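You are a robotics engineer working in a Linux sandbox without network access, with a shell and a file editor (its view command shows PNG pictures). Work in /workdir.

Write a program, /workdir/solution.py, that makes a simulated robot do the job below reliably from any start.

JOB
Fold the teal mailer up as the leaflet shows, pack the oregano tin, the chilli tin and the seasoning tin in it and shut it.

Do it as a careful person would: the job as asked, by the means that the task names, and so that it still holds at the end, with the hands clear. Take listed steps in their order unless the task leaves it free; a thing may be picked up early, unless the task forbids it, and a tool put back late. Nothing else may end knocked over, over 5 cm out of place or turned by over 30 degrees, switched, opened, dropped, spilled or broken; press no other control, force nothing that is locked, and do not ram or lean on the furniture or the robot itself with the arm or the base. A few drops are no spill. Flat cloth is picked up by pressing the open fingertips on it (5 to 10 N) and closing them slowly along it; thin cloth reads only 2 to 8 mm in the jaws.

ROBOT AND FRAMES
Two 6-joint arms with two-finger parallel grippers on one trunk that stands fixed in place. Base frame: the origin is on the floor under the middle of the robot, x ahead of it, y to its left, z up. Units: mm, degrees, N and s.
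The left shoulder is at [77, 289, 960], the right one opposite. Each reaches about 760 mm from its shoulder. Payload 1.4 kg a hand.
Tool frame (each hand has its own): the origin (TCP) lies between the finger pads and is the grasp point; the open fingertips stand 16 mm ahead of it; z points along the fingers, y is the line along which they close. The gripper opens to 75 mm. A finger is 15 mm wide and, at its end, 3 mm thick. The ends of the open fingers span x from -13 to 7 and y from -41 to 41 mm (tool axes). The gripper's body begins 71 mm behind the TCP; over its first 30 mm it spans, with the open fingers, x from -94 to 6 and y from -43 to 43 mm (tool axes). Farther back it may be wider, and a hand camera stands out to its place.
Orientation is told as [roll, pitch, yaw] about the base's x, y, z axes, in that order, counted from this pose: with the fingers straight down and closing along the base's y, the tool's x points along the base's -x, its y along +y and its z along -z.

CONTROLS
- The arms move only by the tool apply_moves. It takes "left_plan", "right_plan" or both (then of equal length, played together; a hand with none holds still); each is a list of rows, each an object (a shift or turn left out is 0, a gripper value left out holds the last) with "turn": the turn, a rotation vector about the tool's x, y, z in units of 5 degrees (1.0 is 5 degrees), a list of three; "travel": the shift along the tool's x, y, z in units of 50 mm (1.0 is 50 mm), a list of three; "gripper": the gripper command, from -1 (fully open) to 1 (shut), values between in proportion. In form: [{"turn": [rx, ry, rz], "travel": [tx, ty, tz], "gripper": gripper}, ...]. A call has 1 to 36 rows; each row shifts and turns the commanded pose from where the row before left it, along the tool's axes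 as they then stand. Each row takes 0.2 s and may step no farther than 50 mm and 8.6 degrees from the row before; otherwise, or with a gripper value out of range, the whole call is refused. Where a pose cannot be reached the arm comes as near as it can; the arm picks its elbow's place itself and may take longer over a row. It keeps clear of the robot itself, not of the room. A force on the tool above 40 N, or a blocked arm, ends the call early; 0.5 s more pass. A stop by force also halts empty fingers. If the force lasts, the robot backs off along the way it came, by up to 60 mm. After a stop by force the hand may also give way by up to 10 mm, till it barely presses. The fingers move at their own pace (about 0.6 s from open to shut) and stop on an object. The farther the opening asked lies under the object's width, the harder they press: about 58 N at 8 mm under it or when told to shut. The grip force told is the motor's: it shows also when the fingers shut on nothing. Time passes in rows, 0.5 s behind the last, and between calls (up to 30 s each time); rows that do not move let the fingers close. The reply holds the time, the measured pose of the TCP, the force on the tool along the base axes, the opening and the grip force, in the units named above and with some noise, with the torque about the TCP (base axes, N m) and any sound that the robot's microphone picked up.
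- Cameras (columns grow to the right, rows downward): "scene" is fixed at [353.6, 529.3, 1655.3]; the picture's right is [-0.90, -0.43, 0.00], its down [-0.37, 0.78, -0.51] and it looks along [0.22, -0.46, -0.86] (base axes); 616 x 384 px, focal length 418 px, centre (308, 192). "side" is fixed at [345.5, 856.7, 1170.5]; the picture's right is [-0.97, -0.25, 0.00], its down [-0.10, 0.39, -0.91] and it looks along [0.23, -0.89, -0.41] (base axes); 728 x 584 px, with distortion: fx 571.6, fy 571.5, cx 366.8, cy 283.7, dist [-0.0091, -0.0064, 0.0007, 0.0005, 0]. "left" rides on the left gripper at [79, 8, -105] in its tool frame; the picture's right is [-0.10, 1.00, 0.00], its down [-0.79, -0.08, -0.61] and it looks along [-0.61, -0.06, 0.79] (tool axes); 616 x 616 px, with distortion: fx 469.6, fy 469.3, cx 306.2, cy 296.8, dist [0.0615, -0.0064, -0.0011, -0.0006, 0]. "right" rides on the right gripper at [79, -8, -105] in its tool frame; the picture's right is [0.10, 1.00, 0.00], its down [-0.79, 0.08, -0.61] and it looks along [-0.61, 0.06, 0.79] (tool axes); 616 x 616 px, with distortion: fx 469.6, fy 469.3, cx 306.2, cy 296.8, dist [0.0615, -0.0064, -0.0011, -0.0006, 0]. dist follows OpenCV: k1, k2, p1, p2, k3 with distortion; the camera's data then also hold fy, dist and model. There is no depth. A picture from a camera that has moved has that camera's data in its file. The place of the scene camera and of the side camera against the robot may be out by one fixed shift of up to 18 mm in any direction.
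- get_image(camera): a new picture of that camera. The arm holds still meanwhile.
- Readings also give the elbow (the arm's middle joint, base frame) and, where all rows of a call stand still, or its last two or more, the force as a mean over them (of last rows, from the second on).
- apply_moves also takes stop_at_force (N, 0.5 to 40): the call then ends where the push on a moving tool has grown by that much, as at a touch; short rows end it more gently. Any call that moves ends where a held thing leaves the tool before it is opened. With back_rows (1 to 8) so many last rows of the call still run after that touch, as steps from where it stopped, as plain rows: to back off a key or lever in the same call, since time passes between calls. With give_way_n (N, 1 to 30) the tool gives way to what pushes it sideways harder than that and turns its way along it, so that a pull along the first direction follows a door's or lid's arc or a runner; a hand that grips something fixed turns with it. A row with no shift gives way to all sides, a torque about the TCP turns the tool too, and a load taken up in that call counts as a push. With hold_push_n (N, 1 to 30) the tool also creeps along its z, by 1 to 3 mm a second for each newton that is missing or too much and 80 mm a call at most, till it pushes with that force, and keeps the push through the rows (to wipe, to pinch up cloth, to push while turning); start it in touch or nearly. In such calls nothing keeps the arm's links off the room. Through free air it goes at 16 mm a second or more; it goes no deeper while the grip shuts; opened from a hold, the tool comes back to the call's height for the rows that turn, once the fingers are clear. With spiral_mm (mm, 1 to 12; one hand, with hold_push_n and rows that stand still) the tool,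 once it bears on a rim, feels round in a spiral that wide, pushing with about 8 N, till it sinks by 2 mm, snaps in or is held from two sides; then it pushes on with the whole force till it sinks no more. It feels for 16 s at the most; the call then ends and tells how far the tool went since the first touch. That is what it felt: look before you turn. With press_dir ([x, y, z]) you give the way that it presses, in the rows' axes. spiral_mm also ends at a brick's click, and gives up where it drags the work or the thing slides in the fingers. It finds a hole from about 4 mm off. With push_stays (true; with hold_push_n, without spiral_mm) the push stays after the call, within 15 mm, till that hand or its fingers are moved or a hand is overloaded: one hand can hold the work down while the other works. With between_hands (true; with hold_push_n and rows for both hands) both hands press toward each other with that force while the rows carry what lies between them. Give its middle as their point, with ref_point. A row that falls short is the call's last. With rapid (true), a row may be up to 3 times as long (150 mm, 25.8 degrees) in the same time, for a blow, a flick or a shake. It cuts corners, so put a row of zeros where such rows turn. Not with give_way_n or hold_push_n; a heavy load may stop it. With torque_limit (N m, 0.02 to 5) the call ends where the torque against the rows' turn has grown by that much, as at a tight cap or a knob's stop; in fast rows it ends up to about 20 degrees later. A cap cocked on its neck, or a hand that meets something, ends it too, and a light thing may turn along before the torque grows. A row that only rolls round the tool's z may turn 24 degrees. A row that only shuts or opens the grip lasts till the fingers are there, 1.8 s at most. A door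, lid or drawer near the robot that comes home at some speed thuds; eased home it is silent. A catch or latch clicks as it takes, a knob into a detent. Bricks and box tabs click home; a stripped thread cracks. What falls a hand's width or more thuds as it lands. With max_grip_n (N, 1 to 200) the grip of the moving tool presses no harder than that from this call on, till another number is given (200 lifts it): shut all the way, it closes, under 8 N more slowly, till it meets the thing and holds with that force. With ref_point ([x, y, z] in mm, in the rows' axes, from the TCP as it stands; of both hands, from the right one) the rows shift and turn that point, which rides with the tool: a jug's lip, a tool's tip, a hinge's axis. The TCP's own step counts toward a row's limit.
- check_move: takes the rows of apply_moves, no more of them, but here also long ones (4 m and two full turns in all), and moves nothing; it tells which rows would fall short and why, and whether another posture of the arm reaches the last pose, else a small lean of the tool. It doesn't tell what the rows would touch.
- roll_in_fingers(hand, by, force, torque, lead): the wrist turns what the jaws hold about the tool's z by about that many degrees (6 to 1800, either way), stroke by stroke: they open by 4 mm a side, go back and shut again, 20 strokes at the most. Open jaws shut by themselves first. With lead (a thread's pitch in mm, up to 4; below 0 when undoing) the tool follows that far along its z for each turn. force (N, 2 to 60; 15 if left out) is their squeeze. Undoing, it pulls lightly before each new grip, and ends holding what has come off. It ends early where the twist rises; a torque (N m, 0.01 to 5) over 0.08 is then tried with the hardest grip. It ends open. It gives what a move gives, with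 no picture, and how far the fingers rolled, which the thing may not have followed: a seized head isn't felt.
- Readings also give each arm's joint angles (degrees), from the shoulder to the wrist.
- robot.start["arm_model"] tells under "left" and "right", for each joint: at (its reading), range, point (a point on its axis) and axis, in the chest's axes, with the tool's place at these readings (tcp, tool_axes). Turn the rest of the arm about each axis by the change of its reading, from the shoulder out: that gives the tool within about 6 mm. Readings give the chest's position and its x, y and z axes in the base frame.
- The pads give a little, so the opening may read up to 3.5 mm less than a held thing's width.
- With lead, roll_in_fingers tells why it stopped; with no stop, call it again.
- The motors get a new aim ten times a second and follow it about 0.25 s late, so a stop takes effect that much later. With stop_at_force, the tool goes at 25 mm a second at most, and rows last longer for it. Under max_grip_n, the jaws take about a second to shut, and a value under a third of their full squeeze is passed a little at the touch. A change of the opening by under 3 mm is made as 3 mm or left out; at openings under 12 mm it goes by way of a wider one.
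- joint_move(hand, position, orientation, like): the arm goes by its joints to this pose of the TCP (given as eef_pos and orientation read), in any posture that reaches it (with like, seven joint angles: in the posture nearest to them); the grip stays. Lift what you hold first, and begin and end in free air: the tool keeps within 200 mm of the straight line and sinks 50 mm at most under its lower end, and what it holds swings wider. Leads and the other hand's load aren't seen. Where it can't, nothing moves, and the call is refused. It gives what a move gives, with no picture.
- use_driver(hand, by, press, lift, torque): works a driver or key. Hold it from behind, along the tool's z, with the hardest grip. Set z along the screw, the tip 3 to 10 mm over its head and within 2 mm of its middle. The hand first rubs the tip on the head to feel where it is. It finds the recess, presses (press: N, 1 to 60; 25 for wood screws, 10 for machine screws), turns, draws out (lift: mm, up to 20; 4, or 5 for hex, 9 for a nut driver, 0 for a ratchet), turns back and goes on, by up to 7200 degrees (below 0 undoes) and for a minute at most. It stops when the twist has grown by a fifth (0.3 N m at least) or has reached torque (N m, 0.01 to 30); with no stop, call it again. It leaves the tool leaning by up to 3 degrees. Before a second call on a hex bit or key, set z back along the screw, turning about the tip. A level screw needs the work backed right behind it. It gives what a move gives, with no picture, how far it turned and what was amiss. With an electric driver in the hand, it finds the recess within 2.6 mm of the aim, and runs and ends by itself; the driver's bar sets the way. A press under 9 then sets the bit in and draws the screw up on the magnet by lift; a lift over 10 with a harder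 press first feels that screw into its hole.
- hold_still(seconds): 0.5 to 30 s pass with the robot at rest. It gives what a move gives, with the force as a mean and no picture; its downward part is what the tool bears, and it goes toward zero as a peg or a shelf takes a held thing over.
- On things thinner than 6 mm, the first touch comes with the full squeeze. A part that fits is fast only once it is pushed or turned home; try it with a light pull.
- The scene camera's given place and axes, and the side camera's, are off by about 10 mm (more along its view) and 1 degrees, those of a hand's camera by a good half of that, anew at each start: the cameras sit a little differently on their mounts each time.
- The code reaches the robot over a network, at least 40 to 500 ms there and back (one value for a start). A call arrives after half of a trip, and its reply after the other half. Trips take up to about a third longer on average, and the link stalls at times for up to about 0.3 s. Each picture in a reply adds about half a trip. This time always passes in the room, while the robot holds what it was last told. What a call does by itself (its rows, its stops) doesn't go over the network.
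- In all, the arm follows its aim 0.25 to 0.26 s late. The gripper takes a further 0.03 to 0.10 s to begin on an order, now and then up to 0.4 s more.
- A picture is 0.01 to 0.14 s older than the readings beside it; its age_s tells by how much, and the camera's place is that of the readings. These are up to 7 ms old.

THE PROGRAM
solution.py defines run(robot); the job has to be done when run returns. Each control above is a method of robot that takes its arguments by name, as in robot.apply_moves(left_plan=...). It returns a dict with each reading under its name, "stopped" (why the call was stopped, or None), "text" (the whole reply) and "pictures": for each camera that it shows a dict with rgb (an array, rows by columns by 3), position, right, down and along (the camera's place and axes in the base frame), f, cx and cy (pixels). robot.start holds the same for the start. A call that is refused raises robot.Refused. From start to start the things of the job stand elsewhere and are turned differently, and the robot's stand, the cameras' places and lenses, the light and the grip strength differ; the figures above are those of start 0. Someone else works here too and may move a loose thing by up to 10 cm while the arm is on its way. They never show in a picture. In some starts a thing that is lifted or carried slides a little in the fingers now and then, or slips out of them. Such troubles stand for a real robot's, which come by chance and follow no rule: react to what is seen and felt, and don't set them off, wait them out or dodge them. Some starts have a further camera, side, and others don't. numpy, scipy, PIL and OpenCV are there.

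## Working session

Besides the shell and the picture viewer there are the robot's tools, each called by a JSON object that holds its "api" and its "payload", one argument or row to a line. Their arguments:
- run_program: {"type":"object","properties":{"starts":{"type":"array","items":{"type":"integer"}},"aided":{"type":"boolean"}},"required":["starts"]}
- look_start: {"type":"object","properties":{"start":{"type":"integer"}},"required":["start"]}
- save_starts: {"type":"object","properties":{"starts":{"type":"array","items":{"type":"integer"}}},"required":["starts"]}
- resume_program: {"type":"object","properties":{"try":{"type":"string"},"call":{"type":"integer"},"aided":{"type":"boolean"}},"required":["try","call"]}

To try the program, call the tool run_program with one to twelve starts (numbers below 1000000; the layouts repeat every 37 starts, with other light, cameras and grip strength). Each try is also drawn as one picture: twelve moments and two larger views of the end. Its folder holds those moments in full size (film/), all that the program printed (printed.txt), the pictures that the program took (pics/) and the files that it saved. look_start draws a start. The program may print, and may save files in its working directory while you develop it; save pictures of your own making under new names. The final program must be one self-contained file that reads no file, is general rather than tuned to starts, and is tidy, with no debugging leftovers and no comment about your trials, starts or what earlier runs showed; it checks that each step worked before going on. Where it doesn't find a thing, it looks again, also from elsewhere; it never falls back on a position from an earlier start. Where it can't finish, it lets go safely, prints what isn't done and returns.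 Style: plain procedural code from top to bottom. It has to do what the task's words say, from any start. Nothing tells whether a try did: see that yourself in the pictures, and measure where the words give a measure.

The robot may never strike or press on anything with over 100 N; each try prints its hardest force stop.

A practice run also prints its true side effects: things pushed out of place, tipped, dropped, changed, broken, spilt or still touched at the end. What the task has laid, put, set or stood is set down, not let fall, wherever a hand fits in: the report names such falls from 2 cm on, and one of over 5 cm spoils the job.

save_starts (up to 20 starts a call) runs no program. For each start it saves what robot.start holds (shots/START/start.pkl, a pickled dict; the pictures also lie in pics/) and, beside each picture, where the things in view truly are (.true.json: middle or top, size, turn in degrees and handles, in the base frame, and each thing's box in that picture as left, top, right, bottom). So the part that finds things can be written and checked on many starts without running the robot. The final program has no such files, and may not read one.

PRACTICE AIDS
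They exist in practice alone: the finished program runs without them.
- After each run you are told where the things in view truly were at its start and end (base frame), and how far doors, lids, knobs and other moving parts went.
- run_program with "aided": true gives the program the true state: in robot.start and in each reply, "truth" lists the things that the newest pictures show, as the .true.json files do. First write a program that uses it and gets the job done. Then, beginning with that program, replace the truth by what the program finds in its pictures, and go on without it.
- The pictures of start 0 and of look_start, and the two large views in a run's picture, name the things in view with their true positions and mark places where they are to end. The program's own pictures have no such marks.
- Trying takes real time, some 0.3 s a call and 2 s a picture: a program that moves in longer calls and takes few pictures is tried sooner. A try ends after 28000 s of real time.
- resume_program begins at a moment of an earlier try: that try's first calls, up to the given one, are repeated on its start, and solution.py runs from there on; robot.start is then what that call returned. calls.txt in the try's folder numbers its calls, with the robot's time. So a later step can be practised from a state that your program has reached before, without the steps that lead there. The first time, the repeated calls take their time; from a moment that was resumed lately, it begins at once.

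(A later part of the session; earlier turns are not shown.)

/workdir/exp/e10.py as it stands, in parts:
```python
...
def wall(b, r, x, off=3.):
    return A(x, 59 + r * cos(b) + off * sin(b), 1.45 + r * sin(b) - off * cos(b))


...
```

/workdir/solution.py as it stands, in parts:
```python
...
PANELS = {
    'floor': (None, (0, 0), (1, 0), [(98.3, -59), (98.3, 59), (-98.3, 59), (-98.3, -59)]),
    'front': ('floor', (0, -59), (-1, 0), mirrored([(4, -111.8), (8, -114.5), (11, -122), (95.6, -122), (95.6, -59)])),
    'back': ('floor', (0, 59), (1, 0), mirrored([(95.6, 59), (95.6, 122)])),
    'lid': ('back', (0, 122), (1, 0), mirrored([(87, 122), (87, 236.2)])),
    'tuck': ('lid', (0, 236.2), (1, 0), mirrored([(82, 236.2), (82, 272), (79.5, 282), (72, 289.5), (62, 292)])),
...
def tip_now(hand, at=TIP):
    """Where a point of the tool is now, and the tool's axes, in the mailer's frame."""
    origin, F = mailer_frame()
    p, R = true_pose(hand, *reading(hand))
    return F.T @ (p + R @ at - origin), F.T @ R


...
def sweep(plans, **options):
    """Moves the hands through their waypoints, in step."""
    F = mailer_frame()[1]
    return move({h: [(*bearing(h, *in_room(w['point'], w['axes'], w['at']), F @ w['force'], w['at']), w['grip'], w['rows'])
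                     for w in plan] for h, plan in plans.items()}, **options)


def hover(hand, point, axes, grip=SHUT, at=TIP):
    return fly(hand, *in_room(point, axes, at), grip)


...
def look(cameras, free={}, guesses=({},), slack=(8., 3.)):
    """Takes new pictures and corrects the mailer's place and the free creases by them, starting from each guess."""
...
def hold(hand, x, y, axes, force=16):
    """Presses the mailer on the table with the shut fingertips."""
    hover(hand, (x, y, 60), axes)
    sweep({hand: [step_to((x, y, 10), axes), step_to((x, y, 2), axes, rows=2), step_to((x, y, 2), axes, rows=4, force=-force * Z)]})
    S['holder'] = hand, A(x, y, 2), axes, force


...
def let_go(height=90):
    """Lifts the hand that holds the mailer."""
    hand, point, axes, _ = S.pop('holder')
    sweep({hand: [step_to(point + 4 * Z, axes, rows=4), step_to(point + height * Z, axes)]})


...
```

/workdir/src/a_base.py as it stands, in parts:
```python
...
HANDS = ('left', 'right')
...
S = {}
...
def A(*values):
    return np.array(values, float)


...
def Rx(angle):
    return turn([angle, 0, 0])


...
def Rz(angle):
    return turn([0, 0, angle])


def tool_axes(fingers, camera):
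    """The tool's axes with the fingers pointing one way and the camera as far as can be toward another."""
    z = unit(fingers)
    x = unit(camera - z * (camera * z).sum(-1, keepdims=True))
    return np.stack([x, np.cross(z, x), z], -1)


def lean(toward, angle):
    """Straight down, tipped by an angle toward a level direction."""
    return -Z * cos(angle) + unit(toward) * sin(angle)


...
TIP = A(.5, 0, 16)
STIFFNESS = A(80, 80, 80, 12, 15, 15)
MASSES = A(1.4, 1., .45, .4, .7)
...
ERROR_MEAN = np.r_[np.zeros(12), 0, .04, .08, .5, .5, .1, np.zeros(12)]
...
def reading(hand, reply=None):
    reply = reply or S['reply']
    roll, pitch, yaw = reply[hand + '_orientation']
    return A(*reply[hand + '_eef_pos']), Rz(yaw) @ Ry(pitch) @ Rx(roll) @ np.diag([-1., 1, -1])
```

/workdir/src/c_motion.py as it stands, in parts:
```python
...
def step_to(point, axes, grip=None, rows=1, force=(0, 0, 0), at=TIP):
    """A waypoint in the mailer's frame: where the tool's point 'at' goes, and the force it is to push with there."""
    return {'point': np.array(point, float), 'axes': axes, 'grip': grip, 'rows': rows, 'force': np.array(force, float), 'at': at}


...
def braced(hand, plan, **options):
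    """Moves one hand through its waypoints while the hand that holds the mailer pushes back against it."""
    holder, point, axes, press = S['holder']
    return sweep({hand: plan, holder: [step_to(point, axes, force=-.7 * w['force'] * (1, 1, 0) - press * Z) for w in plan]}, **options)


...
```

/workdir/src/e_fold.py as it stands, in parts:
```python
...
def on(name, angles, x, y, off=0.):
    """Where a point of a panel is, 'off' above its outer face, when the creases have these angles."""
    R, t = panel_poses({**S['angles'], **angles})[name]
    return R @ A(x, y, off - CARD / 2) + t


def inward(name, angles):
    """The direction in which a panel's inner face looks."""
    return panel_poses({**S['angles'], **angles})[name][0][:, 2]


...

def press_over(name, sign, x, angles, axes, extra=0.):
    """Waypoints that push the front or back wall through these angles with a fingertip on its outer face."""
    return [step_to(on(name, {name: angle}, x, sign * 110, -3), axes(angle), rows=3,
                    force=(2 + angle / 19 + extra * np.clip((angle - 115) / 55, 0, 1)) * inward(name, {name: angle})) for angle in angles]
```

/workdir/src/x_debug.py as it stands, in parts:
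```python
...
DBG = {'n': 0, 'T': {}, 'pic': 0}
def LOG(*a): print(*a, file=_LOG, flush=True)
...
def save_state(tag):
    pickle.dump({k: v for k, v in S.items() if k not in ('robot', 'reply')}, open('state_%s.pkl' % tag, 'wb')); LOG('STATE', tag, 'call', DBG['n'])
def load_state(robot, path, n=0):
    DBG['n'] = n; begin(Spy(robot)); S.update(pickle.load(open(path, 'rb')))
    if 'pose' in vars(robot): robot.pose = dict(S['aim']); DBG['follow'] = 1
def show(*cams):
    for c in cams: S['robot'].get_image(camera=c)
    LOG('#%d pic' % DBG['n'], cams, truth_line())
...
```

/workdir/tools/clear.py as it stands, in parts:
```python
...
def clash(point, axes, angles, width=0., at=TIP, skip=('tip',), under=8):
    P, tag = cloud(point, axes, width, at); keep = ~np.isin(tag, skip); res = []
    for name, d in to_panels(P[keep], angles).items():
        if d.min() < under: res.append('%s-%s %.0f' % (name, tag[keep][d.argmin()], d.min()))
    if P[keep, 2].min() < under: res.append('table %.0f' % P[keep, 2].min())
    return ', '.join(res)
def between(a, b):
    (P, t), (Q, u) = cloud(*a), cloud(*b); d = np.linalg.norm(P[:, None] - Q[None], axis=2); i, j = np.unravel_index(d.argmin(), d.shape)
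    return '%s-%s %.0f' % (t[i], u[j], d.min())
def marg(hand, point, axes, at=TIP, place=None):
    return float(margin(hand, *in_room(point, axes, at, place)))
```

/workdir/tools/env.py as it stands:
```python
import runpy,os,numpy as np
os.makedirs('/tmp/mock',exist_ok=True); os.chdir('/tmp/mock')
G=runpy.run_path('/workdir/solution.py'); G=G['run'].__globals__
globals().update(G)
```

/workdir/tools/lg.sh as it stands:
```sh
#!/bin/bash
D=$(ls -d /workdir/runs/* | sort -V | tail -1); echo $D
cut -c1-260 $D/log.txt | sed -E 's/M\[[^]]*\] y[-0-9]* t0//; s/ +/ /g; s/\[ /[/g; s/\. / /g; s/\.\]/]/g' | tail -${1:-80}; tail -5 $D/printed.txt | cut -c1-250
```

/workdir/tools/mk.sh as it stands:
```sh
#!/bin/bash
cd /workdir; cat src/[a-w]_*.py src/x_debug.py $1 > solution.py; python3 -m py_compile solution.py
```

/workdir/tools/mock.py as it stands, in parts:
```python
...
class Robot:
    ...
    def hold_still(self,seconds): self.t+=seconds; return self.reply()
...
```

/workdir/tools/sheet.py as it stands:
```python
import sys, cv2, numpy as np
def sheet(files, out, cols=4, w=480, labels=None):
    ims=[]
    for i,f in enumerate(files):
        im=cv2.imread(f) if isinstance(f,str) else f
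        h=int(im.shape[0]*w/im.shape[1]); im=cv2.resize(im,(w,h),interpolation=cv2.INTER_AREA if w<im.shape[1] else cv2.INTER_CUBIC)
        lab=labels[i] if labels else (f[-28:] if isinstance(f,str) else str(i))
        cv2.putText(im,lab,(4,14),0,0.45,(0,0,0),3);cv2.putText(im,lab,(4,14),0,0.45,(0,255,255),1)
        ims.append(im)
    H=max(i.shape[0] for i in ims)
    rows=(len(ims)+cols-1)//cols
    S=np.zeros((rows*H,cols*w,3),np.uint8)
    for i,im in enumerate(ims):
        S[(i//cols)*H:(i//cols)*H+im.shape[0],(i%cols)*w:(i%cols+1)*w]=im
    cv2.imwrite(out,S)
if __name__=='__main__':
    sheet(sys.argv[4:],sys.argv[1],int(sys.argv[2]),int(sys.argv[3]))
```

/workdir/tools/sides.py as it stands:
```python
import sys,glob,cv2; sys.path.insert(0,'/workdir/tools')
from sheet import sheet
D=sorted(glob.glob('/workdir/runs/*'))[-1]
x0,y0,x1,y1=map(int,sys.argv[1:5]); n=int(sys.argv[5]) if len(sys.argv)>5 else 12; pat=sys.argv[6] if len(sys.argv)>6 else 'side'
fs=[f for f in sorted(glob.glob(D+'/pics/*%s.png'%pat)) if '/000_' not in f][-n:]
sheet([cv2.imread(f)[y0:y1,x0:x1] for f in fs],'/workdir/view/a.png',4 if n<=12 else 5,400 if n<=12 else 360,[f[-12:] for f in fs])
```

```bash
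cd /workdir; cat > exp/e16.py <<'E'


def run(robot):
    load_state(robot, '/workdir/runs/031_start12/state_c.pkl', 141)
    R = lambda a, slew=0: Rz(slew) @ tool_axes(lean(-Y, a), -X)
    show('scene'); LOG({k: (v['now'], v['n']) for k, v in DBG['T'].items() if 'now' in v})
    for _ in range(2):
        S['robot'].hold_still(seconds=20); show('side')
    back = press_over('back', 1, -45, (165, 140, 115, 90, 70), lambda b: R(45))
    for w in back: w['force'] *= 0
    braced('left', back + [step_to(back[-1]['point'] + A(0, 70, 0), R(50), rows=3)]); show('side')
    for _ in range(2):
        S['robot'].hold_still(seconds=20); show('side')
    show('scene'); LOG({k: (v['now'], v['n']) for k, v in DBG['T'].items() if 'now' in v})
E
tools/mk.sh exp/e16.py; python3 tools/mock.py 12
```

```text
sim time 84.1 calls 8
```

{"api": "resume_program", "payload": {
  "try": "runs/031_start12",
  "call": 141,
  "aided": true
}}

```text
start 12: the program ran to its end; ended at 379 s after 12 calls; force stops 0; side effects: gift is still touched; picture: runs/032_start12/film.png
truly, at the start (base frame, mm): teal mailer middle [379.0, 58.0, 741.0], turned -66.0 degrees; oregano tin middle [316.0, -319.0, 753.0], turned -66.0 degrees; teal mailer inside top [383.0, 60.0, 743.0], turned -66.0 degrees; chilli tin middle [390.0, -296.0, 753.0], turned -83.0 degrees; seasoning tin middle [465.0, -273.0, 753.0], turned -69.0 degrees; teal mailer front wall middle [297.0, 21.0, 741.0], turned to 0.0 degrees (shut 90.0, open 0.0); teal mailer left front ear middle [248.0, 132.0, 741.0], turned to -0.0 degrees (shut 90.0, open 0.0); teal mailer left outer wall middle [326.0, 177.0, 741.0], turned to -0.0 degrees (shut 90.0, open 0.0); teal mailer right front ear middle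 [348.0, -89.0, 741.0], turned to -0.0 degrees (shut 90.0, open 0.0); teal mailer left wall top middle [312.0, 209.0, 741.0], turned to 0.0 degrees (shut 90.0, open 0.0); narrow packing tray middle [390.0, -296.0, 745.0], turned -73.0 degrees; teal mailer right outer wall middle [433.0, -60.0, 741.0], turned to -0.0 degrees (shut 90.0, open 0.0); teal mailer back wall middle [462.0, 96.0, 741.0], turned to -0.0 degrees (shut 90.0, open 0.0); teal mailer left inner wall middle [297.0, 240.0, 741.0], turned to 0.0 degrees (shut 90.0, open 0.0); teal mailer left back ear middle [411.0, 206.0, 741.0], turned to 0.0 degrees (shut 90.0, open 0.0); teal mailer right wall top middle [447.0, -92.0, 741.0], turned to 0.0 degrees (shut 90.0, open 0.0)
truly, at the end (base frame, mm): teal mailer middle [414.0, 143.0, 741.0], turned -19.0 degrees; oregano tin middle [316.0, -319.0, 753.0], turned -66.0 degrees; teal mailer inside top [415.0, 147.0, 743.0], turned -19.0 degrees; chilli tin middle [390.0, -296.0, 753.0], turned -83.0 degrees; seasoning tin middle [465.0, -273.0, 753.0], turned -69.0 degrees; teal mailer front wall middle [385.0, 57.0, 742.0], turned to 0.2 degrees (shut 90.0, open 0.0); teal mailer lid middle [444.0, 231.0, 855.0], turned to -20.7 degrees (shut 90.0, open 0.0); teal mailer back wall middle [434.0, 202.0, 773.0], turned to 83.3 degrees (shut 90.0, open 0.0); teal mailer left front ear middle [271.0, 97.0, 742.0], turned to 0.0 degrees (shut 90.0, open 0.0); teal mailer left outer wall middle [291.0, 185.0, 742.0], turned to 0.0 degrees (shut 90.0, open 0.0); teal mailer left lid wing middle [339.0, 266.0, 856.0], turned to -0.0 degrees (shut 90.0, open 0.0); teal mailer left back ear middle [322.0, 246.0, 771.0], turned to -13.5 degrees (shut 90.0,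 open 0.0); teal mailer left wall top middle [258.0, 196.0, 742.0], turned to -0.0 degrees (shut 90.0, open 0.0); teal mailer tuck flap middle [457.0, 268.0, 930.0], turned to -1.4 degrees (shut 90.0, open 0.0); teal mailer right front ear middle [500.0, 20.0, 742.0], turned to 0.0 degrees (shut 90.0, open 0.0); teal mailer right outer wall middle [537.0, 101.0, 742.0], turned to 0.0 degrees (shut 90.0, open 0.0)
truly, parts that move: teal mailer front wall turns from 90 (shut) to 0 (open) degrees: 0 at the start, 0 to 0.3 on the way, 0.2 at the end; teal mailer left front ear turns from 90 (shut) to 0 (open) degrees: -0 at the start, -0 to -0 on the way, 0 at the end; teal mailer left outer wall turns from 90 (shut) to 0 (open) degrees: -0 at the start, -0 to -0 on the way, 0 at the end; teal mailer right front ear turns from 90 (shut) to 0 (open) degrees: -0 at the start, -0 to -0 on the way, 0 at the end; teal mailer left wall top turns from 90 (shut) to 0 (open) degrees: 0 at the start, 0 to 0 on the way, -0 at the end; teal mailer right outer wall turns from 90 (shut) to 0 (open) degrees: -0 at the start, -0 to -0 on the way, 0 at the end; teal mailer back wall turns from 90 (shut) to 0 (open) degrees: -0 at the start, -0 to 147 on the way, 83.3 at the end; teal mailer left inner wall turns from 90 (shut) to 0 (open) degrees: 0 at the start, 0 to 0 on the way, -0 at the end
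```

```bash
cd /workdir; tools/lg.sh 20
```

```text
/workdir/runs/032_start12
#142 pic ('scene',) back=145 beL=-22 lid=-38 tuck=-3
{'back': (144.6, 142), 'front': (0.3, 142), 'beL': (-21.7, 142), 'lid': (-37.7, 142), 'wL': (-0.0, 142), 'outL': (0.0, 142), 'feL': (0.0, 142), 'topL': (-0.0, 142), 'inL': (-0.0, 142), 'tuck': (-3.1, 142), 'feR': (0.0, 142)}
#144 pic ('side',) back=147 beL=-28 lid=-41 tuck=-3
#146 pic ('side',) back=147 beL=-28 lid=-41 tuck=-3
#147 t335 L[-45.6 151.8 44.8] F[-7 -7 2] w0 R[-34.1 -31 -5.4] F[0 -3 17] w0 | back=83 beL=-14 lid=-21 
#148 pic ('side',) back=83 beL=-14 lid=-21
#150 pic ('side',) back=83 beL=-14 lid=-21
#152 pic ('side',) back=83 beL=-14 lid=-21
#153 pic ('scene',) back=83 beL=-14 lid=-21
{'back': (83.3, 153), 'front': (0.2, 153), 'beL': (-13.5, 153), 'lid': (-20.7, 153), 'wL': (-0.0, 153), 'outL': (0.0, 153), 'feL': (0.0, 153), 'topL': (-0.0, 153), 'inL': (-0.0, 146), 'tuck': (-1.4, 153), 'feR': (0.0, 153), 'wR': (-0.0, 146), 'outR': (0.0, 153
```

```bash
cd /workdir; tail -1 runs/032_start12/log.txt; python3 tools/sides.py 200 40 560 370 5
```

```text
{'back': (83.3, 153), 'front': (0.2, 153), 'beL': (-13.5, 153), 'lid': (-20.7, 153), 'wL': (-0.0, 153), 'outL': (0.0, 153), 'feL': (0.0, 153), 'topL': (-0.0, 153), 'inL': (-0.0, 146), 'tuck': (-1.4, 153), 'feR': (0.0, 153), 'wR': (-0.0, 146), 'outR': (0.0, 153)}
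```

View /workdir/view/a.png

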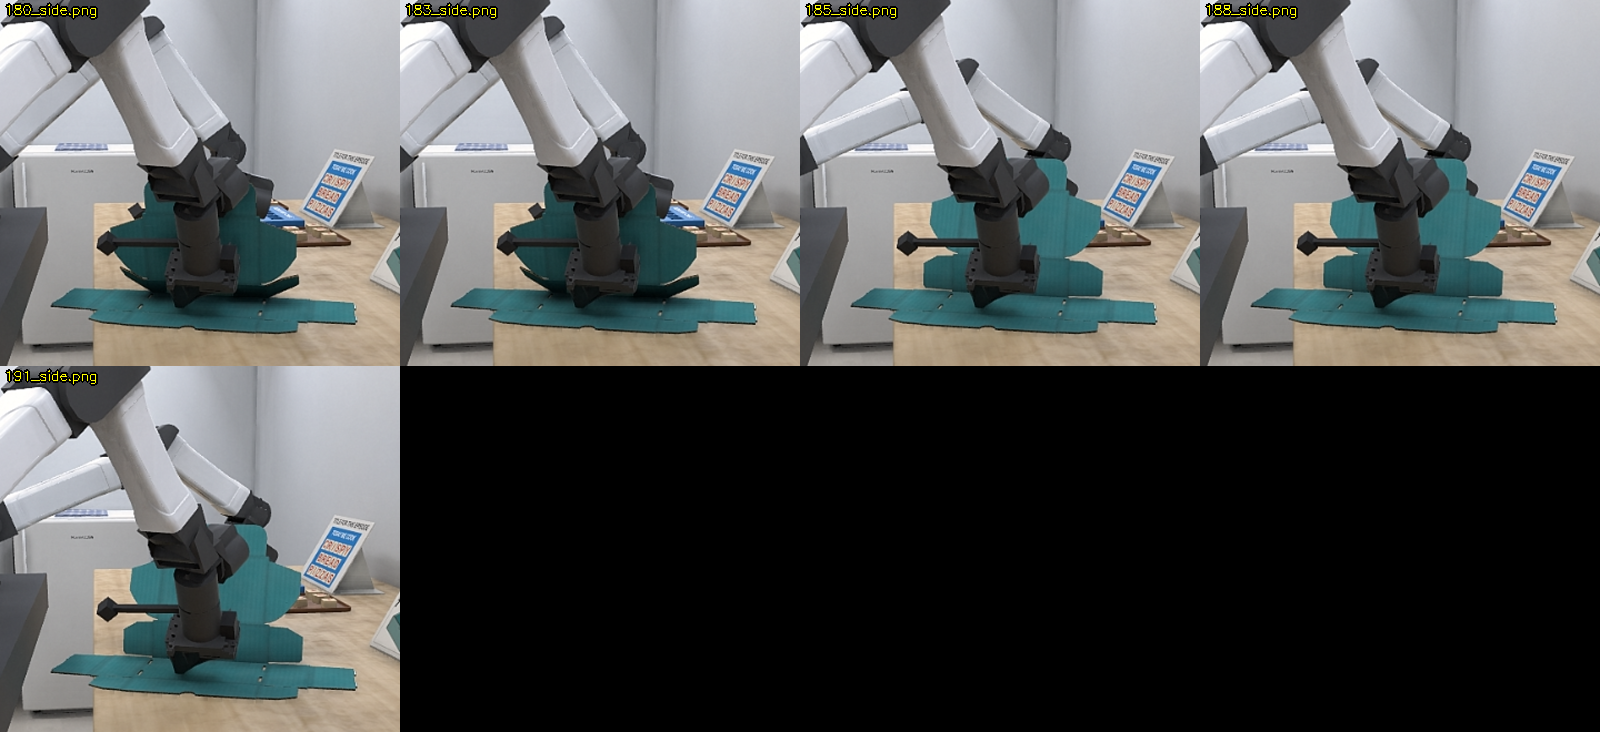

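```bash
cd /workdir
cat > /tmp/t1.py <<'E'
exec(open('/workdir/tools/env.py').read()); exec(open('/workdir/tools/clear.py').read())
S.update(angles={'back':83,'lid':-21}, error={h:ERROR_MEAN*0 for h in HANDS})
for place in (A(400,149,-18),A(400,175,-5)):
    S['place']=place; print(place)
    S['angles']={'back':83,'lid':-21}
    for y,l in ((10,8),(14,10)):
        H=(A(-35,y,2),tool_axes(lean(-Y,l),-X)); print('holder',y,l,marg('left',*H),clash(*H,{**S['angles'],'front':155}))
    for b in (0,20,50,80,110,125,140,155):
        ang={**S['angles'],'front':b}; p=on('front',ang,-30,-112,-2); p[2]=max(p[2],3)
        R=tool_axes(lean(Y,np.clip(190-b,35,52)),-X)
        print(b,p.round(),'%.0f'%marg('right',p,R),clash(p,R,ang),between(H,(p,R)))
    p=on('tuck',{},-35,270,4); print('tilt',p)
    for l in (0,15):
      for th in (-8,0,15):
        q=A(0,59,0)+Rx(-th)@(p-A(0,59,0)); R=tool_axes(lean(Y,l),-X); print(l,th,q,marg('left',q,R),clash(q,R,S['angles']) if th==0 else '')
    S['angles']={'lid':16}
    H=(A(-35,-25,2),tool_axes(lean(Y,48),-X)); print('back holder',marg('right',*H),clash(*H,{'back':152,'lid':-15}))
    for b in (38,80,110,125,140,155):
        ang={'back':b,'lid':16 if b<120 else -15}; p=on('back',ang,-40,112,-2)
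        R=tool_axes(lean(-Y,np.clip(185-b,30,52)),-X)
        print(b,p.round(),'%.0f'%marg('left',p,R),clash(p,R,ang),between(H,(p,R)))
E
python3 /tmp/t1.py
```

```text
[400. 149. -18.]
holder 10 8 51.2262392242248 lid-rail 8
holder 14 10 52.505676283905416 lid-rail 1
0 [ -30. -112.    3.] 12  tip-tip 123
20 [ -30. -110.   16.] 19 front-finger 8 rail-tip 121
50 [-30. -96.  40.] 21  rail-tip 95
80 [-30. -72.  53.] 25  rail-tip 68
110 [-30. -44.  52.] 29  rail-tip 47
125 [-30. -31.  47.] 31  rail-finger 42
140 [-30. -21.  38.] 33  finger-tip 32
155 [-30. -12.  27.] 37  rail-rail 18
tilt [-35.  133.9 195.9]
0 -8 [-35.  105.9 204.4] 11.264290520233189 
0 0 [-35.  133.9 195.9] 12.54517300302318 tuck-finger 6
0 15 [-35.  182.  169.8] 16.56833283246067 
15 -8 [-35.  105.9 204.4] 14.15592792461132 
15 0 [-35.  133.9 195.9] 17.074806714522197 
15 15 [-35.  182.  169.8] 23.934989184408295 
back holder 24.22392575106346 lid-rail -1, tuck-rail 6
38 [-40. 103.  31.] 12 lid-finger -0, tuck-cyl 4, wing L-cam 6 tip-tip 129
80 [-40.  72.  53.] 16  tip-tip 107
110 [-40.  44.  52.] 22  tip-tip 84
125 [-40.  31.  47.] 26  tip-tip 70
140 [-40.  21.  38.] 35  tip-tip 56
155 [-40.  12.  27.] 46  tip-tip 42
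[400. 175.  -5.]
holder 10 8 47.320069346952806 lid-rail 8
holder 14 10 47.680924216636896 lid-rail 1
0 [ -30. -112.    3.] 12  tip-tip 123
20 [ -30. -110.   16.] 38 front-finger 8 rail-tip 121
50 [-30. -96.  40.] 41  rail-tip 95
80 [-30. -72.  53.] 42  rail-tip 68
110 [-30. -44.  52.] 43  rail-tip 47
125 [-30. -31.  47.] 43  rail-finger 42
140 [-30. -21.  38.] 44  finger-tip 32
155 [-30. -12.  27.] 38  rail-rail 18
tilt [-35.  133.9 195.9]
0 -8 [-35.  105.9 204.4] 13.696258502393363 
0 0 [-35.  133.9 195.9] 15.44627838910948 tuck-finger 6
0 15 [-35.  182.  169.8] 20.46163841501351 
15 -8 [-35.  105.9 204.4] 13.26395143022917 
15 0 [-35.  133.9 195.9] 16.599136398054014 
15 15 [-35.  182.  169.8] 24.383293789040067 
back holder 24.22392575106346 lid-rail -1, tuck-rail 6
38 [-40. 103.  31.] 27 lid-finger -0, tuck-cyl 4, wing L-cam 6 tip-tip 129
80 [-40.  72.  53.] 31  tip-tip 107
110 [-40.  44.  52.] 37  tip-tip 84
125 [-40.  31.  47.] 38  tip-tip 70
140 [-40.  21.  38.] 44  tip-tip 56
155 [-40.  12.  27.] 47  tip-tip 42
```

```bash
cd /workdir; cat >> src/x_debug.py <<'E'
def truth_angles():
    names = {'fe': 'front ear ', 'be': 'back ear ', 'out': 'outer ', 'top': 'top ', 'in': 'inner ', 'w': 'wing '}
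    for n, t in DBG['T'].items():
        if 'now' in t: S['angles'][n if n in PANELS else names[n[:-1]] + n[-1]] = t['now']
E
python3 - <<'E'
s=open('/workdir/src/e_fold.py').read()
i=s.index('def press_over')
s=s[:i]+'''def swing(hand, path, most):
    """Pushes a flap along a path of (point, normal, axes, expected force), feeling out what force it really takes."""
    extra = 0.
    for point, normal, axes, expected in path:
        force = np.clip(expected + extra, 0, most)
        aim = point + FLEX * force * normal
        braced(hand, [step_to(aim, axes, rows=2, force=force * normal)])
        lag = (aim - tip_now(hand)[0]) @ normal
        extra = force - expected + .22 * lag
        LOG('   aim', aim, 'f %.1f lag %.1f' % (force, lag))


def wall_path(name, x, angles):
    """The way of a fingertip on the outer face of the front or back wall."""
    sign = 1 if name == 'back' else -1
    path = []
    for angle in angles:
        point = on(name, {name: angle}, x, sign * 112, -2)
        axes = tool_axes(lean(-sign * Y, np.clip(187 - angle, 33, 52)), -X)
        path.append((np.maximum(point, (-999, -999, 3)), inward(name, {name: angle}), axes, 2.5 + angle / 20 + .4 * max(angle - 132, 0)))
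    return path


def overfold(hand, name, x, start, end=155, most=24):
    """Folds the front or back wall far over and holds it there, so that it springs back to upright."""
    swing(hand, wall_path(name, x, np.r_[np.arange(start, 130, 12), np.linspace(133, end, 5)]), most)
    S['reply'] = S['robot'].hold_still(seconds=12)
    show('side')
    way = [step_to(point, axes, rows=2) for point, _, axes, _ in wall_path(name, x, np.linspace(end, 70, 6))]
    braced(hand, way + [step_to(way[-1]['point'] * (1, 1.9, 1), way[-1]['axes'])])


def tip_back(hand, angle=15):
    """Tips the mailer onto its back edge by pressing on the standing lid."""
    axes, edge = tool_axes(lean(Y, 5), -X), A(0, 59, 0)
    point = lambda tilt: edge + Rx(-tilt) @ (on('tuck', {}, -35, 268, 5) - edge)
    hover(hand, point(-10) + 50 * Z, axes)
    sweep({hand: [step_to(point(-10), axes)] + [step_to(point(tilt), axes, rows=3) for tilt in (0, angle / 2, angle)]})
    return [step_to(point(tilt), axes, rows=3) for tilt in (angle / 2, 0, -10)] + [step_to(point(-10) + 50 * Z, axes)]
'''
open('/workdir/src/e_fold.py','w').write(s)
s=open('/workdir/src/a_base.py').read()
s=s.replace("STIFFNESS = A(80","FLEX = .4\nSTIFFNESS = A(80")
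open('/workdir/src/a_base.py','w').write(s)
E
cat > exp/e17.py <<'E'


def run(robot):
    load_state(robot, '/workdir/runs/031_start12/state_d.pkl', 153)
    S['aim'] = {h: reading(h) for h in HANDS}
    S['angles'].update({'back': 83, 'lid': -21, 'tuck': -1, 'back ear L': -13, 'back ear R': -13})
    R = tool_axes(lean(Y, 50), -X)
    sweep({'right': [step_to((-30, -28, 25), tool_axes(lean(Y, 33), -X), rows=4), step_to((-30, -165, 30), R)]})
    sweep({'left': [step_to((-45, 230, 100), tool_axes(lean(-Y, 45), -X)), step_to((-45, 230, 240), tool_axes(lean(-Y, 10), -X))]})
    look(['right'], dict.fromkeys(('back', 'lid', 'back ear L', 'back ear R'), 5.))
    back = tip_back('left'); show('side')
    sweep({'right': [step_to((-30, -150, 5), R), step_to((-30, -108, 5), R, rows=3)]})
    sweep({'left': back}); show('side')
    hold('left', -35, 10, tool_axes(lean(-Y, 8), -X), 18); show('side')
    save_state('a')
    overfold('right', 'front', -30, 25); show('side')
    let_go(90); show('side', 'scene'); save_state('b')
E
tools/mk.sh exp/e17.py; sed -i 's/sweep({.right.: \[step_to((-30, -28/if "pose" in vars(robot): S["aim"] = robot.pose = dict(pickle.load(open("\/workdir\/runs\/031_start12\/state_d.pkl", "rb"))["aim"]); S["aim"] = dict(S["aim"])\n    &/' solution.py;  python3 tools/mock.py 12
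```

```text
call 2 left margin (-27.2, 3, [-23.0, 82.0, 14.0, 115.0, 57.0, -51.0], [446.0, 393.0, 849.0])
call 4 left margin (-6.1, 0, [-7.0, 38.0, 49.0, 94.0, 84.0, -26.0], [437.0, 348.0, 1000.0])
sim time 47.59999999999999 calls 32
```

```bash
cd /workdir; python3 - <<'E'
s=open('/workdir/exp/e17.py').read()
s=s.replace("[step_to((-45, 230, 100), tool_axes(lean(-Y, 45), -X)), step_to((-45, 230, 240), tool_axes(lean(-Y, 10), -X))]","[step_to((-45, 205, 45), tool_axes(lean(-Y, 25), -X)), step_to((-45, 205, 235), tool_axes(lean(Y, 0), -X))]")
s=s.replace("    S['aim'] = {h: reading(h) for h in HANDS}\n","    if 'follow' not in DBG: S['aim'] = {h: reading(h) for h in HANDS}\n")
open('/workdir/exp/e17.py','w').write(s)
E
tools/mk.sh exp/e17.py; python3 tools/mock.py 12
```

```text
sim time 47.99999999999998 calls 32
```

{"api": "resume_program", "payload": {
  "try": "runs/032_start12",
  "call": 153,
  "aided": true
}}

```text
start 12: the program ran to its end; ended at 442 s after 34 calls; force stops 0; side effects: none; picture: runs/033_start12/film.png
truly, at the start (base frame, mm): teal mailer middle [379.0, 58.0, 741.0], turned -66.0 degrees; oregano tin middle [316.0, -319.0, 753.0], turned -66.0 degrees; teal mailer inside top [383.0, 60.0, 743.0], turned -66.0 degrees; chilli tin middle [390.0, -296.0, 753.0], turned -83.0 degrees; seasoning tin middle [465.0, -273.0, 753.0], turned -69.0 degrees; teal mailer front wall middle [297.0, 21.0, 741.0], turned to 0.0 degrees (shut 90.0, open 0.0); teal mailer left front ear middle [248.0, 132.0, 741.0], turned to -0.0 degrees (shut 90.0, open 0.0); teal mailer left outer wall middle [326.0, 177.0, 741.0], turned to -0.0 degrees (shut 90.0, open 0.0); teal mailer right front ear middle [348.0, -89.0,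 741.0], turned to -0.0 degrees (shut 90.0, open 0.0); teal mailer left wall top middle [312.0, 209.0, 741.0], turned to 0.0 degrees (shut 90.0, open 0.0); narrow packing tray middle [390.0, -296.0, 745.0], turned -73.0 degrees; teal mailer right outer wall middle [433.0, -60.0, 741.0], turned to -0.0 degrees (shut 90.0, open 0.0); teal mailer back wall middle [462.0, 96.0, 741.0], turned to -0.0 degrees (shut 90.0, open 0.0); teal mailer left inner wall middle [297.0, 240.0, 741.0], turned to 0.0 degrees (shut 90.0, open 0.0); teal mailer left back ear middle [411.0, 206.0, 741.0], turned to 0.0 degrees (shut 90.0, open 0.0); teal mailer right wall top middle [447.0, -92.0, 741.0], turned to 0.0 degrees (shut 90.0, open 0.0)
truly, at the end (base frame, mm): teal mailer middle [371.0, 74.0, 742.0], turned -11.0 degrees; oregano tin middle [316.0, -319.0, 753.0], turned -66.0 degrees; teal mailer inside top [372.0, 78.0, 743.0], turned -11.0 degrees; chilli tin middle [390.0, -296.0, 753.0], turned -83.0 degrees; seasoning tin middle [465.0, -273.0, 753.0], turned -69.0 degrees; teal mailer front wall middle [354.0, -15.0, 742.0], turned to 0.1 degrees (shut 90.0, open 0.0); teal mailer back wall middle [388.0, 163.0, 746.0], turned to 7.6 degrees (shut 90.0, open 0.0); teal mailer left front ear middle [235.0, 9.0, 742.0], turned to 0.0 degrees (shut 90.0, open 0.0); teal mailer lid middle [405.0, 250.0, 748.0], turned to -9.1 degrees (shut 90.0, open 0.0); teal mailer left outer wall middle [243.0, 98.0, 742.0], turned to 0.7 degrees (shut 90.0, open 0.0); teal mailer left back ear middle [269.0, 184.0, 745.0], turned to -0.6 degrees (shut 90.0, open 0.0); teal mailer right back ear middle [507.0, 139.0, 745.0], turned to -0.5 degrees (shut 90.0, open 0.0); teal mailer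 left lid wing middle [296.0, 271.0, 748.0], turned to 0.0 degrees (shut 90.0, open 0.0); teal mailer left wall top middle [209.0, 105.0, 742.0], turned to -0.1 degrees (shut 90.0, open 0.0); teal mailer right front ear middle [473.0, -36.0, 742.0], turned to 0.0 degrees (shut 90.0, open 0.0); teal mailer right lid wing middle [513.0, 230.0, 748.0], turned to 0.0 degrees (shut 90.0, open 0.0)
truly, parts that move: teal mailer front wall turns from 90 (shut) to 0 (open) degrees: 0 at the start, 0 to 0.3 on the way, 0.1 at the end; teal mailer left front ear turns from 90 (shut) to 0 (open) degrees: -0 at the start, -0 to -0 on the way, 0 at the end; teal mailer left outer wall turns from 90 (shut) to 0 (open) degrees: -0 at the start, -0 to 0.8 on the way, 0.7 at the end; teal mailer right front ear turns from 90 (shut) to 0 (open) degrees: -0 at the start, -0 to -0 on the way, 0 at the end; teal mailer left wall top turns from 90 (shut) to 0 (open) degrees: 0 at the start, -0.1 to 0 on the way, -0.1 at the end; teal mailer right outer wall turns from 90 (shut) to 0 (open) degrees: -0 at the start, -0 to 0.8 on the way, 0.7 at the end; teal mailer back wall turns from 90 (shut) to 0 (open) degrees: -0 at the start, -0 to 147 on the way, 7.6 at the end; teal mailer left inner wall turns from 90 (shut) to 0 (open) degrees: 0 at the start, 0 to 0 on the way, -0 at the end
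```

```bash
cd /workdir; tools/lg.sh 60 | head -32; python3 tools/sides.py 200 40 560 370 8
```

```text
/workdir/runs/033_start12
#154 t381 R[-43.4 -195.7 0.9] F[1 3 0] w0 | back=78 beL=-14 lid=-20 right hand out of reach, approached as far as the arm can: row 10 (row 10: the arm would meet the robot's body; short by 18.0 mm and 2.0 degrees)
#155 t385 L[-46.2 201.9 230.2] F[0 -1 -1] w0 | back=78 beL=-14 lid=-20 
#156 look 3/119 moved [-1 -0.3 0.7] sd [4.4 3.3 1.8] back=83(4.8) lid=-21(5.0) back ear L=-13(5.0) back ear R=-14(4.4) | back=78 beL=-14 lid=-20
#157 t387 L[-36.3 96.9 252.4] F[9 1 3] w0 | back=78 beL=-14 lid=-20 
#158 t390 L[-35.4 179.1 168.2] F[-3 -1 -0] w0 | back=78 beL=-14 lid=-20 
#159 pic ('side',) back=78 beL=-14 lid=-20
#160 t393 R[-36.4 -116.8 -0.4] F[-2 -3 5] w0 | back=76 beL=-13 lid=-20 
#161 t396 L[-34 98.3 254.1] F[-9 -1 -4] w0 | back=76 beL=-13 lid=-20 
#162 pic ('side',) back=76 beL=-13 lid=-20
#163 t398 L[-35.9 11.5 66.1] F[3 -0 4] w0 | back=62 beL=-10 beR=-9 lid=-24 
#164 t399 L[-36.9 9.8 58.6] F[-1 0 1] w0 | back=58 beL=-8 beR=-8 lid=-24 
#165 t402 L[-35.4 11.3 -1.2] F[5 2 20] w0 | 
#166 pic ('side',) 
STATE a call 166
#167 t404 L[-35.7 10.6 -1.3] F[-1 2 19] w0 R[-31.7 -109.9 21.4] F[1 1 1] w0 | M[371 75 745] y-11 t3 back=3 
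 aim [-30 -107.9 22.1] f 3.8 lag 1.5
#168 t405 L[-35.6 10.2 -1.2] F[-0 3 19] w0 R[-29.9 -99.6 37.4] F[-1 0 -6] w0 | M[371 75 745] y-11 t4 back=4 
 aim [-30 -102.3 32.1] f 4.7 lag -5.9
#169 t406 L[-35.6 10.2 -1.3] F[0 3 19] w0 R[-30.8 -92.7 41.6] F[-2 -3 -1] w0 | M[371 75 745] y-11 t4 back=4 
 aim [-30 -95.2 40.2] f 4.0 lag -2.7
#170 t408 L[-35.5 10.1 -1.2] F[1 3 20] w0 R[-31.9 -85.2 45.3] F[-1 -1 -3] w0 | M[371 75 746] y-11 t4 back=4 
 aim [-30 -86.3 46.9] f 4.0 lag -0.2
#171 t409 L[-35.4 9.9 -1.3] F[-1 4 18] w0 R[-31.9 -72.4 52.6] F[-2 -2 -3] w0 | M[371 75 746] y-11 t4 back=4 
 aim [-30 -76.1 51.7] f 4.5 lag -3.8
#172 t410 L[-35.4 9.8 -1.3] F[0 3 19] w0 R[-33.2 -63.8 52 ] F[-1 -2 -2] w0 | M[371 75 746] y-11 t4 back=4 
 aim [-30 -65.3 54.1] f 4.3 lag -1.3
#173 t411 L[-35.4 9.5 -1.3] F[-0 5 19] w0 R[-33.5 -54.7 46.7] F[-1 -4 2] w0 | M[371 75 746] y-11 t4 back=4 
 aim [-30 -54.1 54.3] f 4.6 lag -0.4
#174 t413 L[-35.3 10 -1.2] F[2 4 18] w0 R[-34.3 -47.9 37.5] F[0 1 1] w0 | M[371 75 746] y-11 t4 back=4 
 aim [-30 -43.1 52 ] f 5.1 lag -0.2
#175 t414 L[-35.4 9.8 -1.3] F[-1 4 19] w0 R[-37.6 -43.9 23.6] F[-1 -3 1] w0 | M[371 75 746] y-11 t5 back=4 
```

View /workdir/view/a.png

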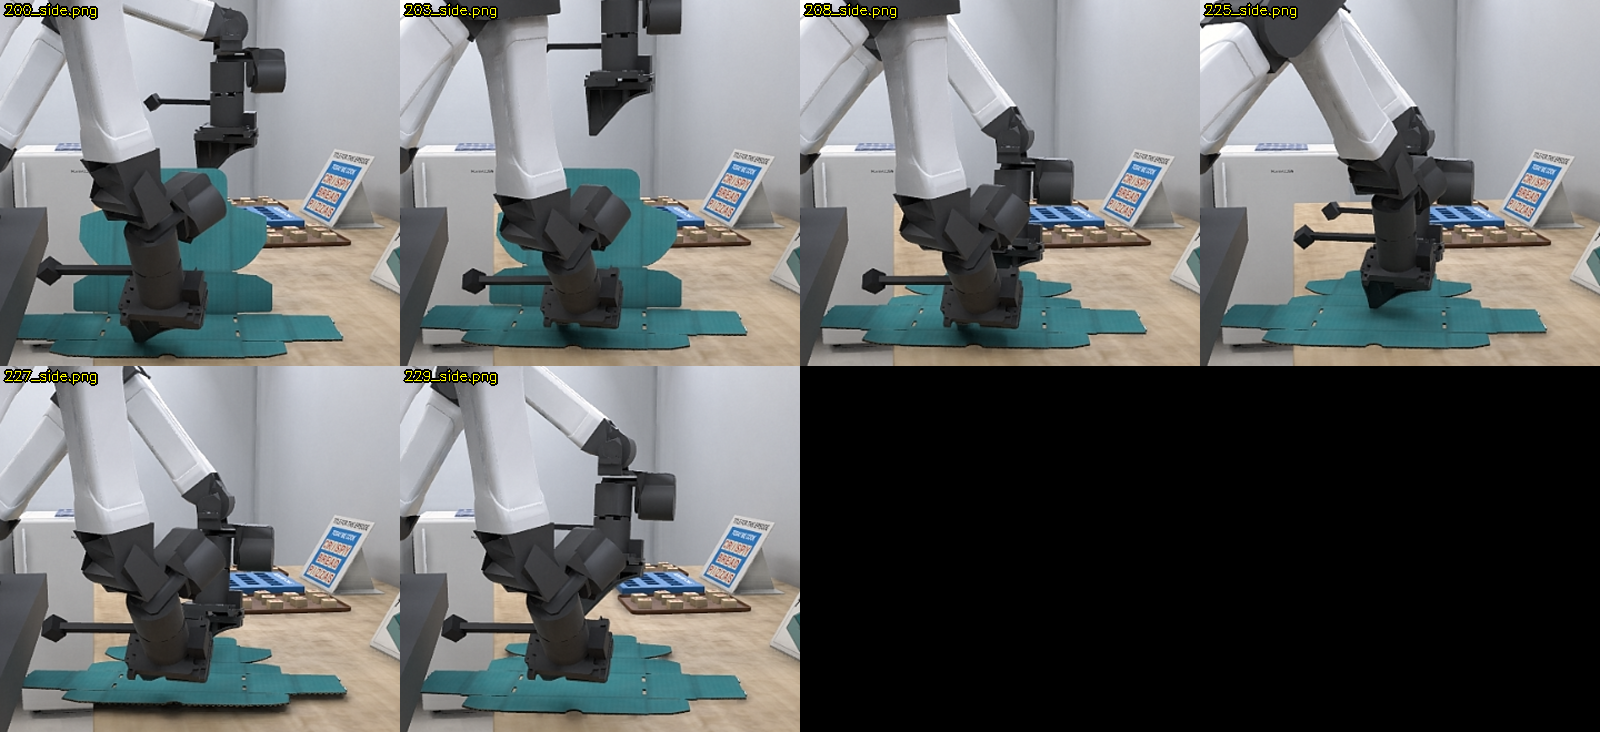

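```bash
cd /workdir; python3 - <<'E'
s=open('/workdir/exp/e17.py').read()
i=s.index("    load_state"); j=s.index("    S['angles'].update")
s=s[:i]+'''    load_state(robot, '/workdir/runs/031_start12/state_c.pkl', 141)
    S['robot'].hold_still(seconds=12)
    way = [step_to(point, axes, rows=2) for point, _, axes, _ in wall_path('back', -45, np.linspace(150, 70, 6))]
    braced('left', way + [step_to(way[-1]['point'] * (1, 2.2, 1), way[-1]['axes'])])
'''+s[j:]
open('/workdir/exp/e17.py','w').write(s)
E
tools/mk.sh exp/e17.py; python3 tools/mock.py 12
```

```text
call 1 left margin (-7.4, 17, [-19.0, 73.0, 47.0, 95.0, 50.0, -51.0], [429.0, 343.0, 798.0])
call 3 left margin (-0.4, 0, [-18.0, 68.0, 53.0, 88.0, 54.0, -48.0], [431.0, 348.0, 798.0])
sim time 64.49999999999999 calls 33
```

```bash
cd /workdir; sed -i "s/(1, 2.2, 1), way\[-1\]\['axes'\])/(1, 2.1, .7), tool_axes(lean(-Y, 40), -X))/" exp/e17.py; tools/mk.sh exp/e17.py; python3 tools/mock.py 12
```

```text
sim time 64.09999999999998 calls 33
```

{"api": "resume_program", "payload": {
  "try": "runs/031_start12",
  "call": 141,
  "aided": true
}}

```text
start 12: the program ran to its end; ended at 367 s after 35 calls; force stops 0; side effects: none; picture: runs/034_start12/film.png
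truly, at the start (base frame, mm): teal mailer middle [379.0, 58.0, 741.0], turned -66.0 degrees; oregano tin middle [316.0, -319.0, 753.0], turned -66.0 degrees; teal mailer inside top [383.0, 60.0, 743.0], turned -66.0 degrees; chilli tin middle [390.0, -296.0, 753.0], turned -83.0 degrees; seasoning tin middle [465.0, -273.0, 753.0], turned -69.0 degrees; teal mailer front wall middle [297.0, 21.0, 741.0], turned to 0.0 degrees (shut 90.0, open 0.0); teal mailer left front ear middle [248.0, 132.0, 741.0], turned to -0.0 degrees (shut 90.0, open 0.0); teal mailer left outer wall middle [326.0, 177.0, 741.0], turned to -0.0 degrees (shut 90.0, open 0.0); teal mailer right front ear middle [348.0, -89.0, 741.0], turned to -0.0 degrees (shut 90.0, open 0.0); teal mailer left wall top middle [312.0, 209.0, 741.0], turned to 0.0 degrees (shut 90.0, open 0.0); narrow packing tray middle [390.0, -296.0, 745.0], turned -73.0 degrees; teal mailer right outer wall middle [433.0, -60.0, 741.0], turned to -0.0 degrees (shut 90.0, open 0.0); teal mailer back wall middle [462.0, 96.0, 741.0], turned to -0.0 degrees (shut 90.0, open 0.0); teal mailer left inner wall middle [297.0, 240.0, 741.0], turned to 0.0 degrees (shut 90.0, open 0.0); teal mailer left back ear middle [411.0, 206.0, 741.0], turned to 0.0 degrees (shut 90.0, open 0.0); teal mailer right wall top middle [447.0, -92.0, 741.0], turned to 0.0 degrees (shut 90.0, open 0.0)
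truly, at the end (base frame, mm): teal mailer middle [412.0, 143.0, 741.0], turned -19.0 degrees; oregano tin middle [316.0, -319.0, 753.0], turned -66.0 degrees; teal mailer inside top [413.0, 146.0, 743.0], turned -19.0 degrees; chilli tin middle [390.0, -296.0, 753.0], turned -83.0 degrees; seasoning tin middle [465.0, -273.0, 753.0], turned -69.0 degrees; teal mailer back wall middle [434.0, 208.0, 772.0], turned to 71.5 degrees (shut 90.0, open 0.0); teal mailer front wall middle [383.0, 57.0, 742.0], turned to 0.3 degrees (shut 90.0, open 0.0); teal mailer lid middle [449.0, 252.0, 846.0], turned to -20.5 degrees (shut 90.0, open 0.0); teal mailer left back ear middle [322.0, 252.0, 768.0], turned to -13.4 degrees (shut 90.0, open 0.0); teal mailer left lid wing middle [345.0, 288.0, 846.0], turned to -0.0 degrees (shut 90.0, open 0.0); teal mailer left front ear middle [268.0, 98.0, 742.0], turned to 0.0 degrees (shut 90.0, open 0.0); teal mailer left outer wall middle [289.0, 185.0, 742.0], turned to 0.0 degrees (shut 90.0, open 0.0); teal mailer left wall top middle [256.0, 196.0, 742.0], turned to -0.0 degrees (shut 90.0, open 0.0); teal mailer tuck flap middle [467.0, 303.0, 912.0], turned to -1.4 degrees (shut 90.0, open 0.0); teal mailer right lid wing middle [554.0, 216.0, 846.0], turned to -0.0 degrees (shut 90.0, open 0.0); teal mailer right front ear middle [498.0, 19.0, 742.0], turned to 0.0 degrees (shut 90.0, open 0.0)
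truly, parts that move: teal mailer front wall turns from 90 (shut) to 0 (open) degrees: 0 at the start, 0 to 0.3 on the way, 0.3 at the end; teal mailer left front ear turns from 90 (shut) to 0 (open) degrees: -0 at the start, -0 to -0 on the way, 0 at the end; teal mailer left outer wall turns from 90 (shut) to 0 (open) degrees: -0 at the start, -0 to -0 on the way, 0 at the end; teal mailer right front ear turns from 90 (shut) to 0 (open) degrees: -0 at the start, -0 to -0 on the way, 0 at the end; teal mailer left wall top turns from 90 (shut) to 0 (open) degrees: 0 at the start, 0 to 0 on the way, -0 at the end; teal mailer right outer wall turns from 90 (shut) to 0 (open) degrees: -0 at the start, -0 to -0 on the way, 0 at the end; teal mailer back wall turns from 90 (shut) to 0 (open) degrees: -0 at the start, -0 to 146.9 on the way, 71.5 at the end; teal mailer left inner wall turns from 90 (shut) to 0 (open) degrees: 0 at the start, 0 to 0 on the way, -0 at the end
```

```bash
cd /workdir; tools/lg.sh 70 | head -18; python3 tools/sides.py 200 40 560 370 8
```

```text
/workdir/runs/034_start12
#143 t305 L[-45.6 168.8 32.1] F[-2 -2 0] w0 R[-34.1 -30.9 -5.4] F[0 -2 16] w0 | back=83 beL=-13 lid=-20 
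#144 t308 R[-32.1 -165.9 26.8] F[3 3 -4] w0 | back=82 beL=-13 beR=-13 lid=-20 
#145 t311 L[-45.8 204.9 227.9] F[9 5 3] w0 | back=82 beL~-13 beR~-13 lid=-20 
#146 look 85/98 moved [-0.5 -6.2 0.7] sd [1.8 1.5 0.4] back=83(1.6) lid=-20(2.5) back ear L=-13(5.0) back ear R=-14(1.4) | back=82 beL~-13 beR~-13 lid=-20
#147 t313 L[-35.3 96.1 249.9] F[10 2 4] w0 | back=82 beL~-13 beR~-13 lid=-20 
#148 t316 L[-34.5 179.2 168 ] F[-8 -4 -1] w0 | M[411 140 745] y-19 t3 back=72 beL=-13 beR~-13 lid=-20 
#149 pic ('side',) M[411 140 745] y-19 t3 back=72 beL=-13 beR~-13 lid=-20
#150 t319 R[-32 -108.9 9.3] F[0 -2 1] w0 | M[412 143 744] y-19 t2 back=72 beL=-13 beR~-13 lid=-20 
#151 t322 L[-34.9 97.9 252.1] F[-9 -1 -6] w0 | back=72 beL~-13 beR~-13 lid=-20 
#152 pic ('side',) back=72 beL~-13 beR~-13 lid=-20
#153 t324 L[-36.8 11.7 59.5] F[1 1 2] w0 | back=72 beL=-13 beR=-13 lid=-20 
#154 t327 L[-36.2 12 -0.9] F[4 0 16] w0 | back=72 beL=-13 beR~-13 lid=-20 
#155 pic ('side',) back=72 beL=-13 beR~-13 lid=-20
STATE a call 155
#156 t329 L[-36.4 10.8 -1.2] F[-0 2 18] w0 R[-24.1 -93.6 44.3] F[0 2 -5] w0 | back=72 beL=-13 beR~-13 lid=-20 
 aim [-30 -107.9 22.1] f 3.8 lag -26.1
#157 t330 L[-36.5 11.8 -1 ] F[-1 1 17] w0 R[-31.4 -104.6 31.5] F[-0 -1 -1] w0 | back=72 beL=-13 beR~-13 lid=-20 
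```

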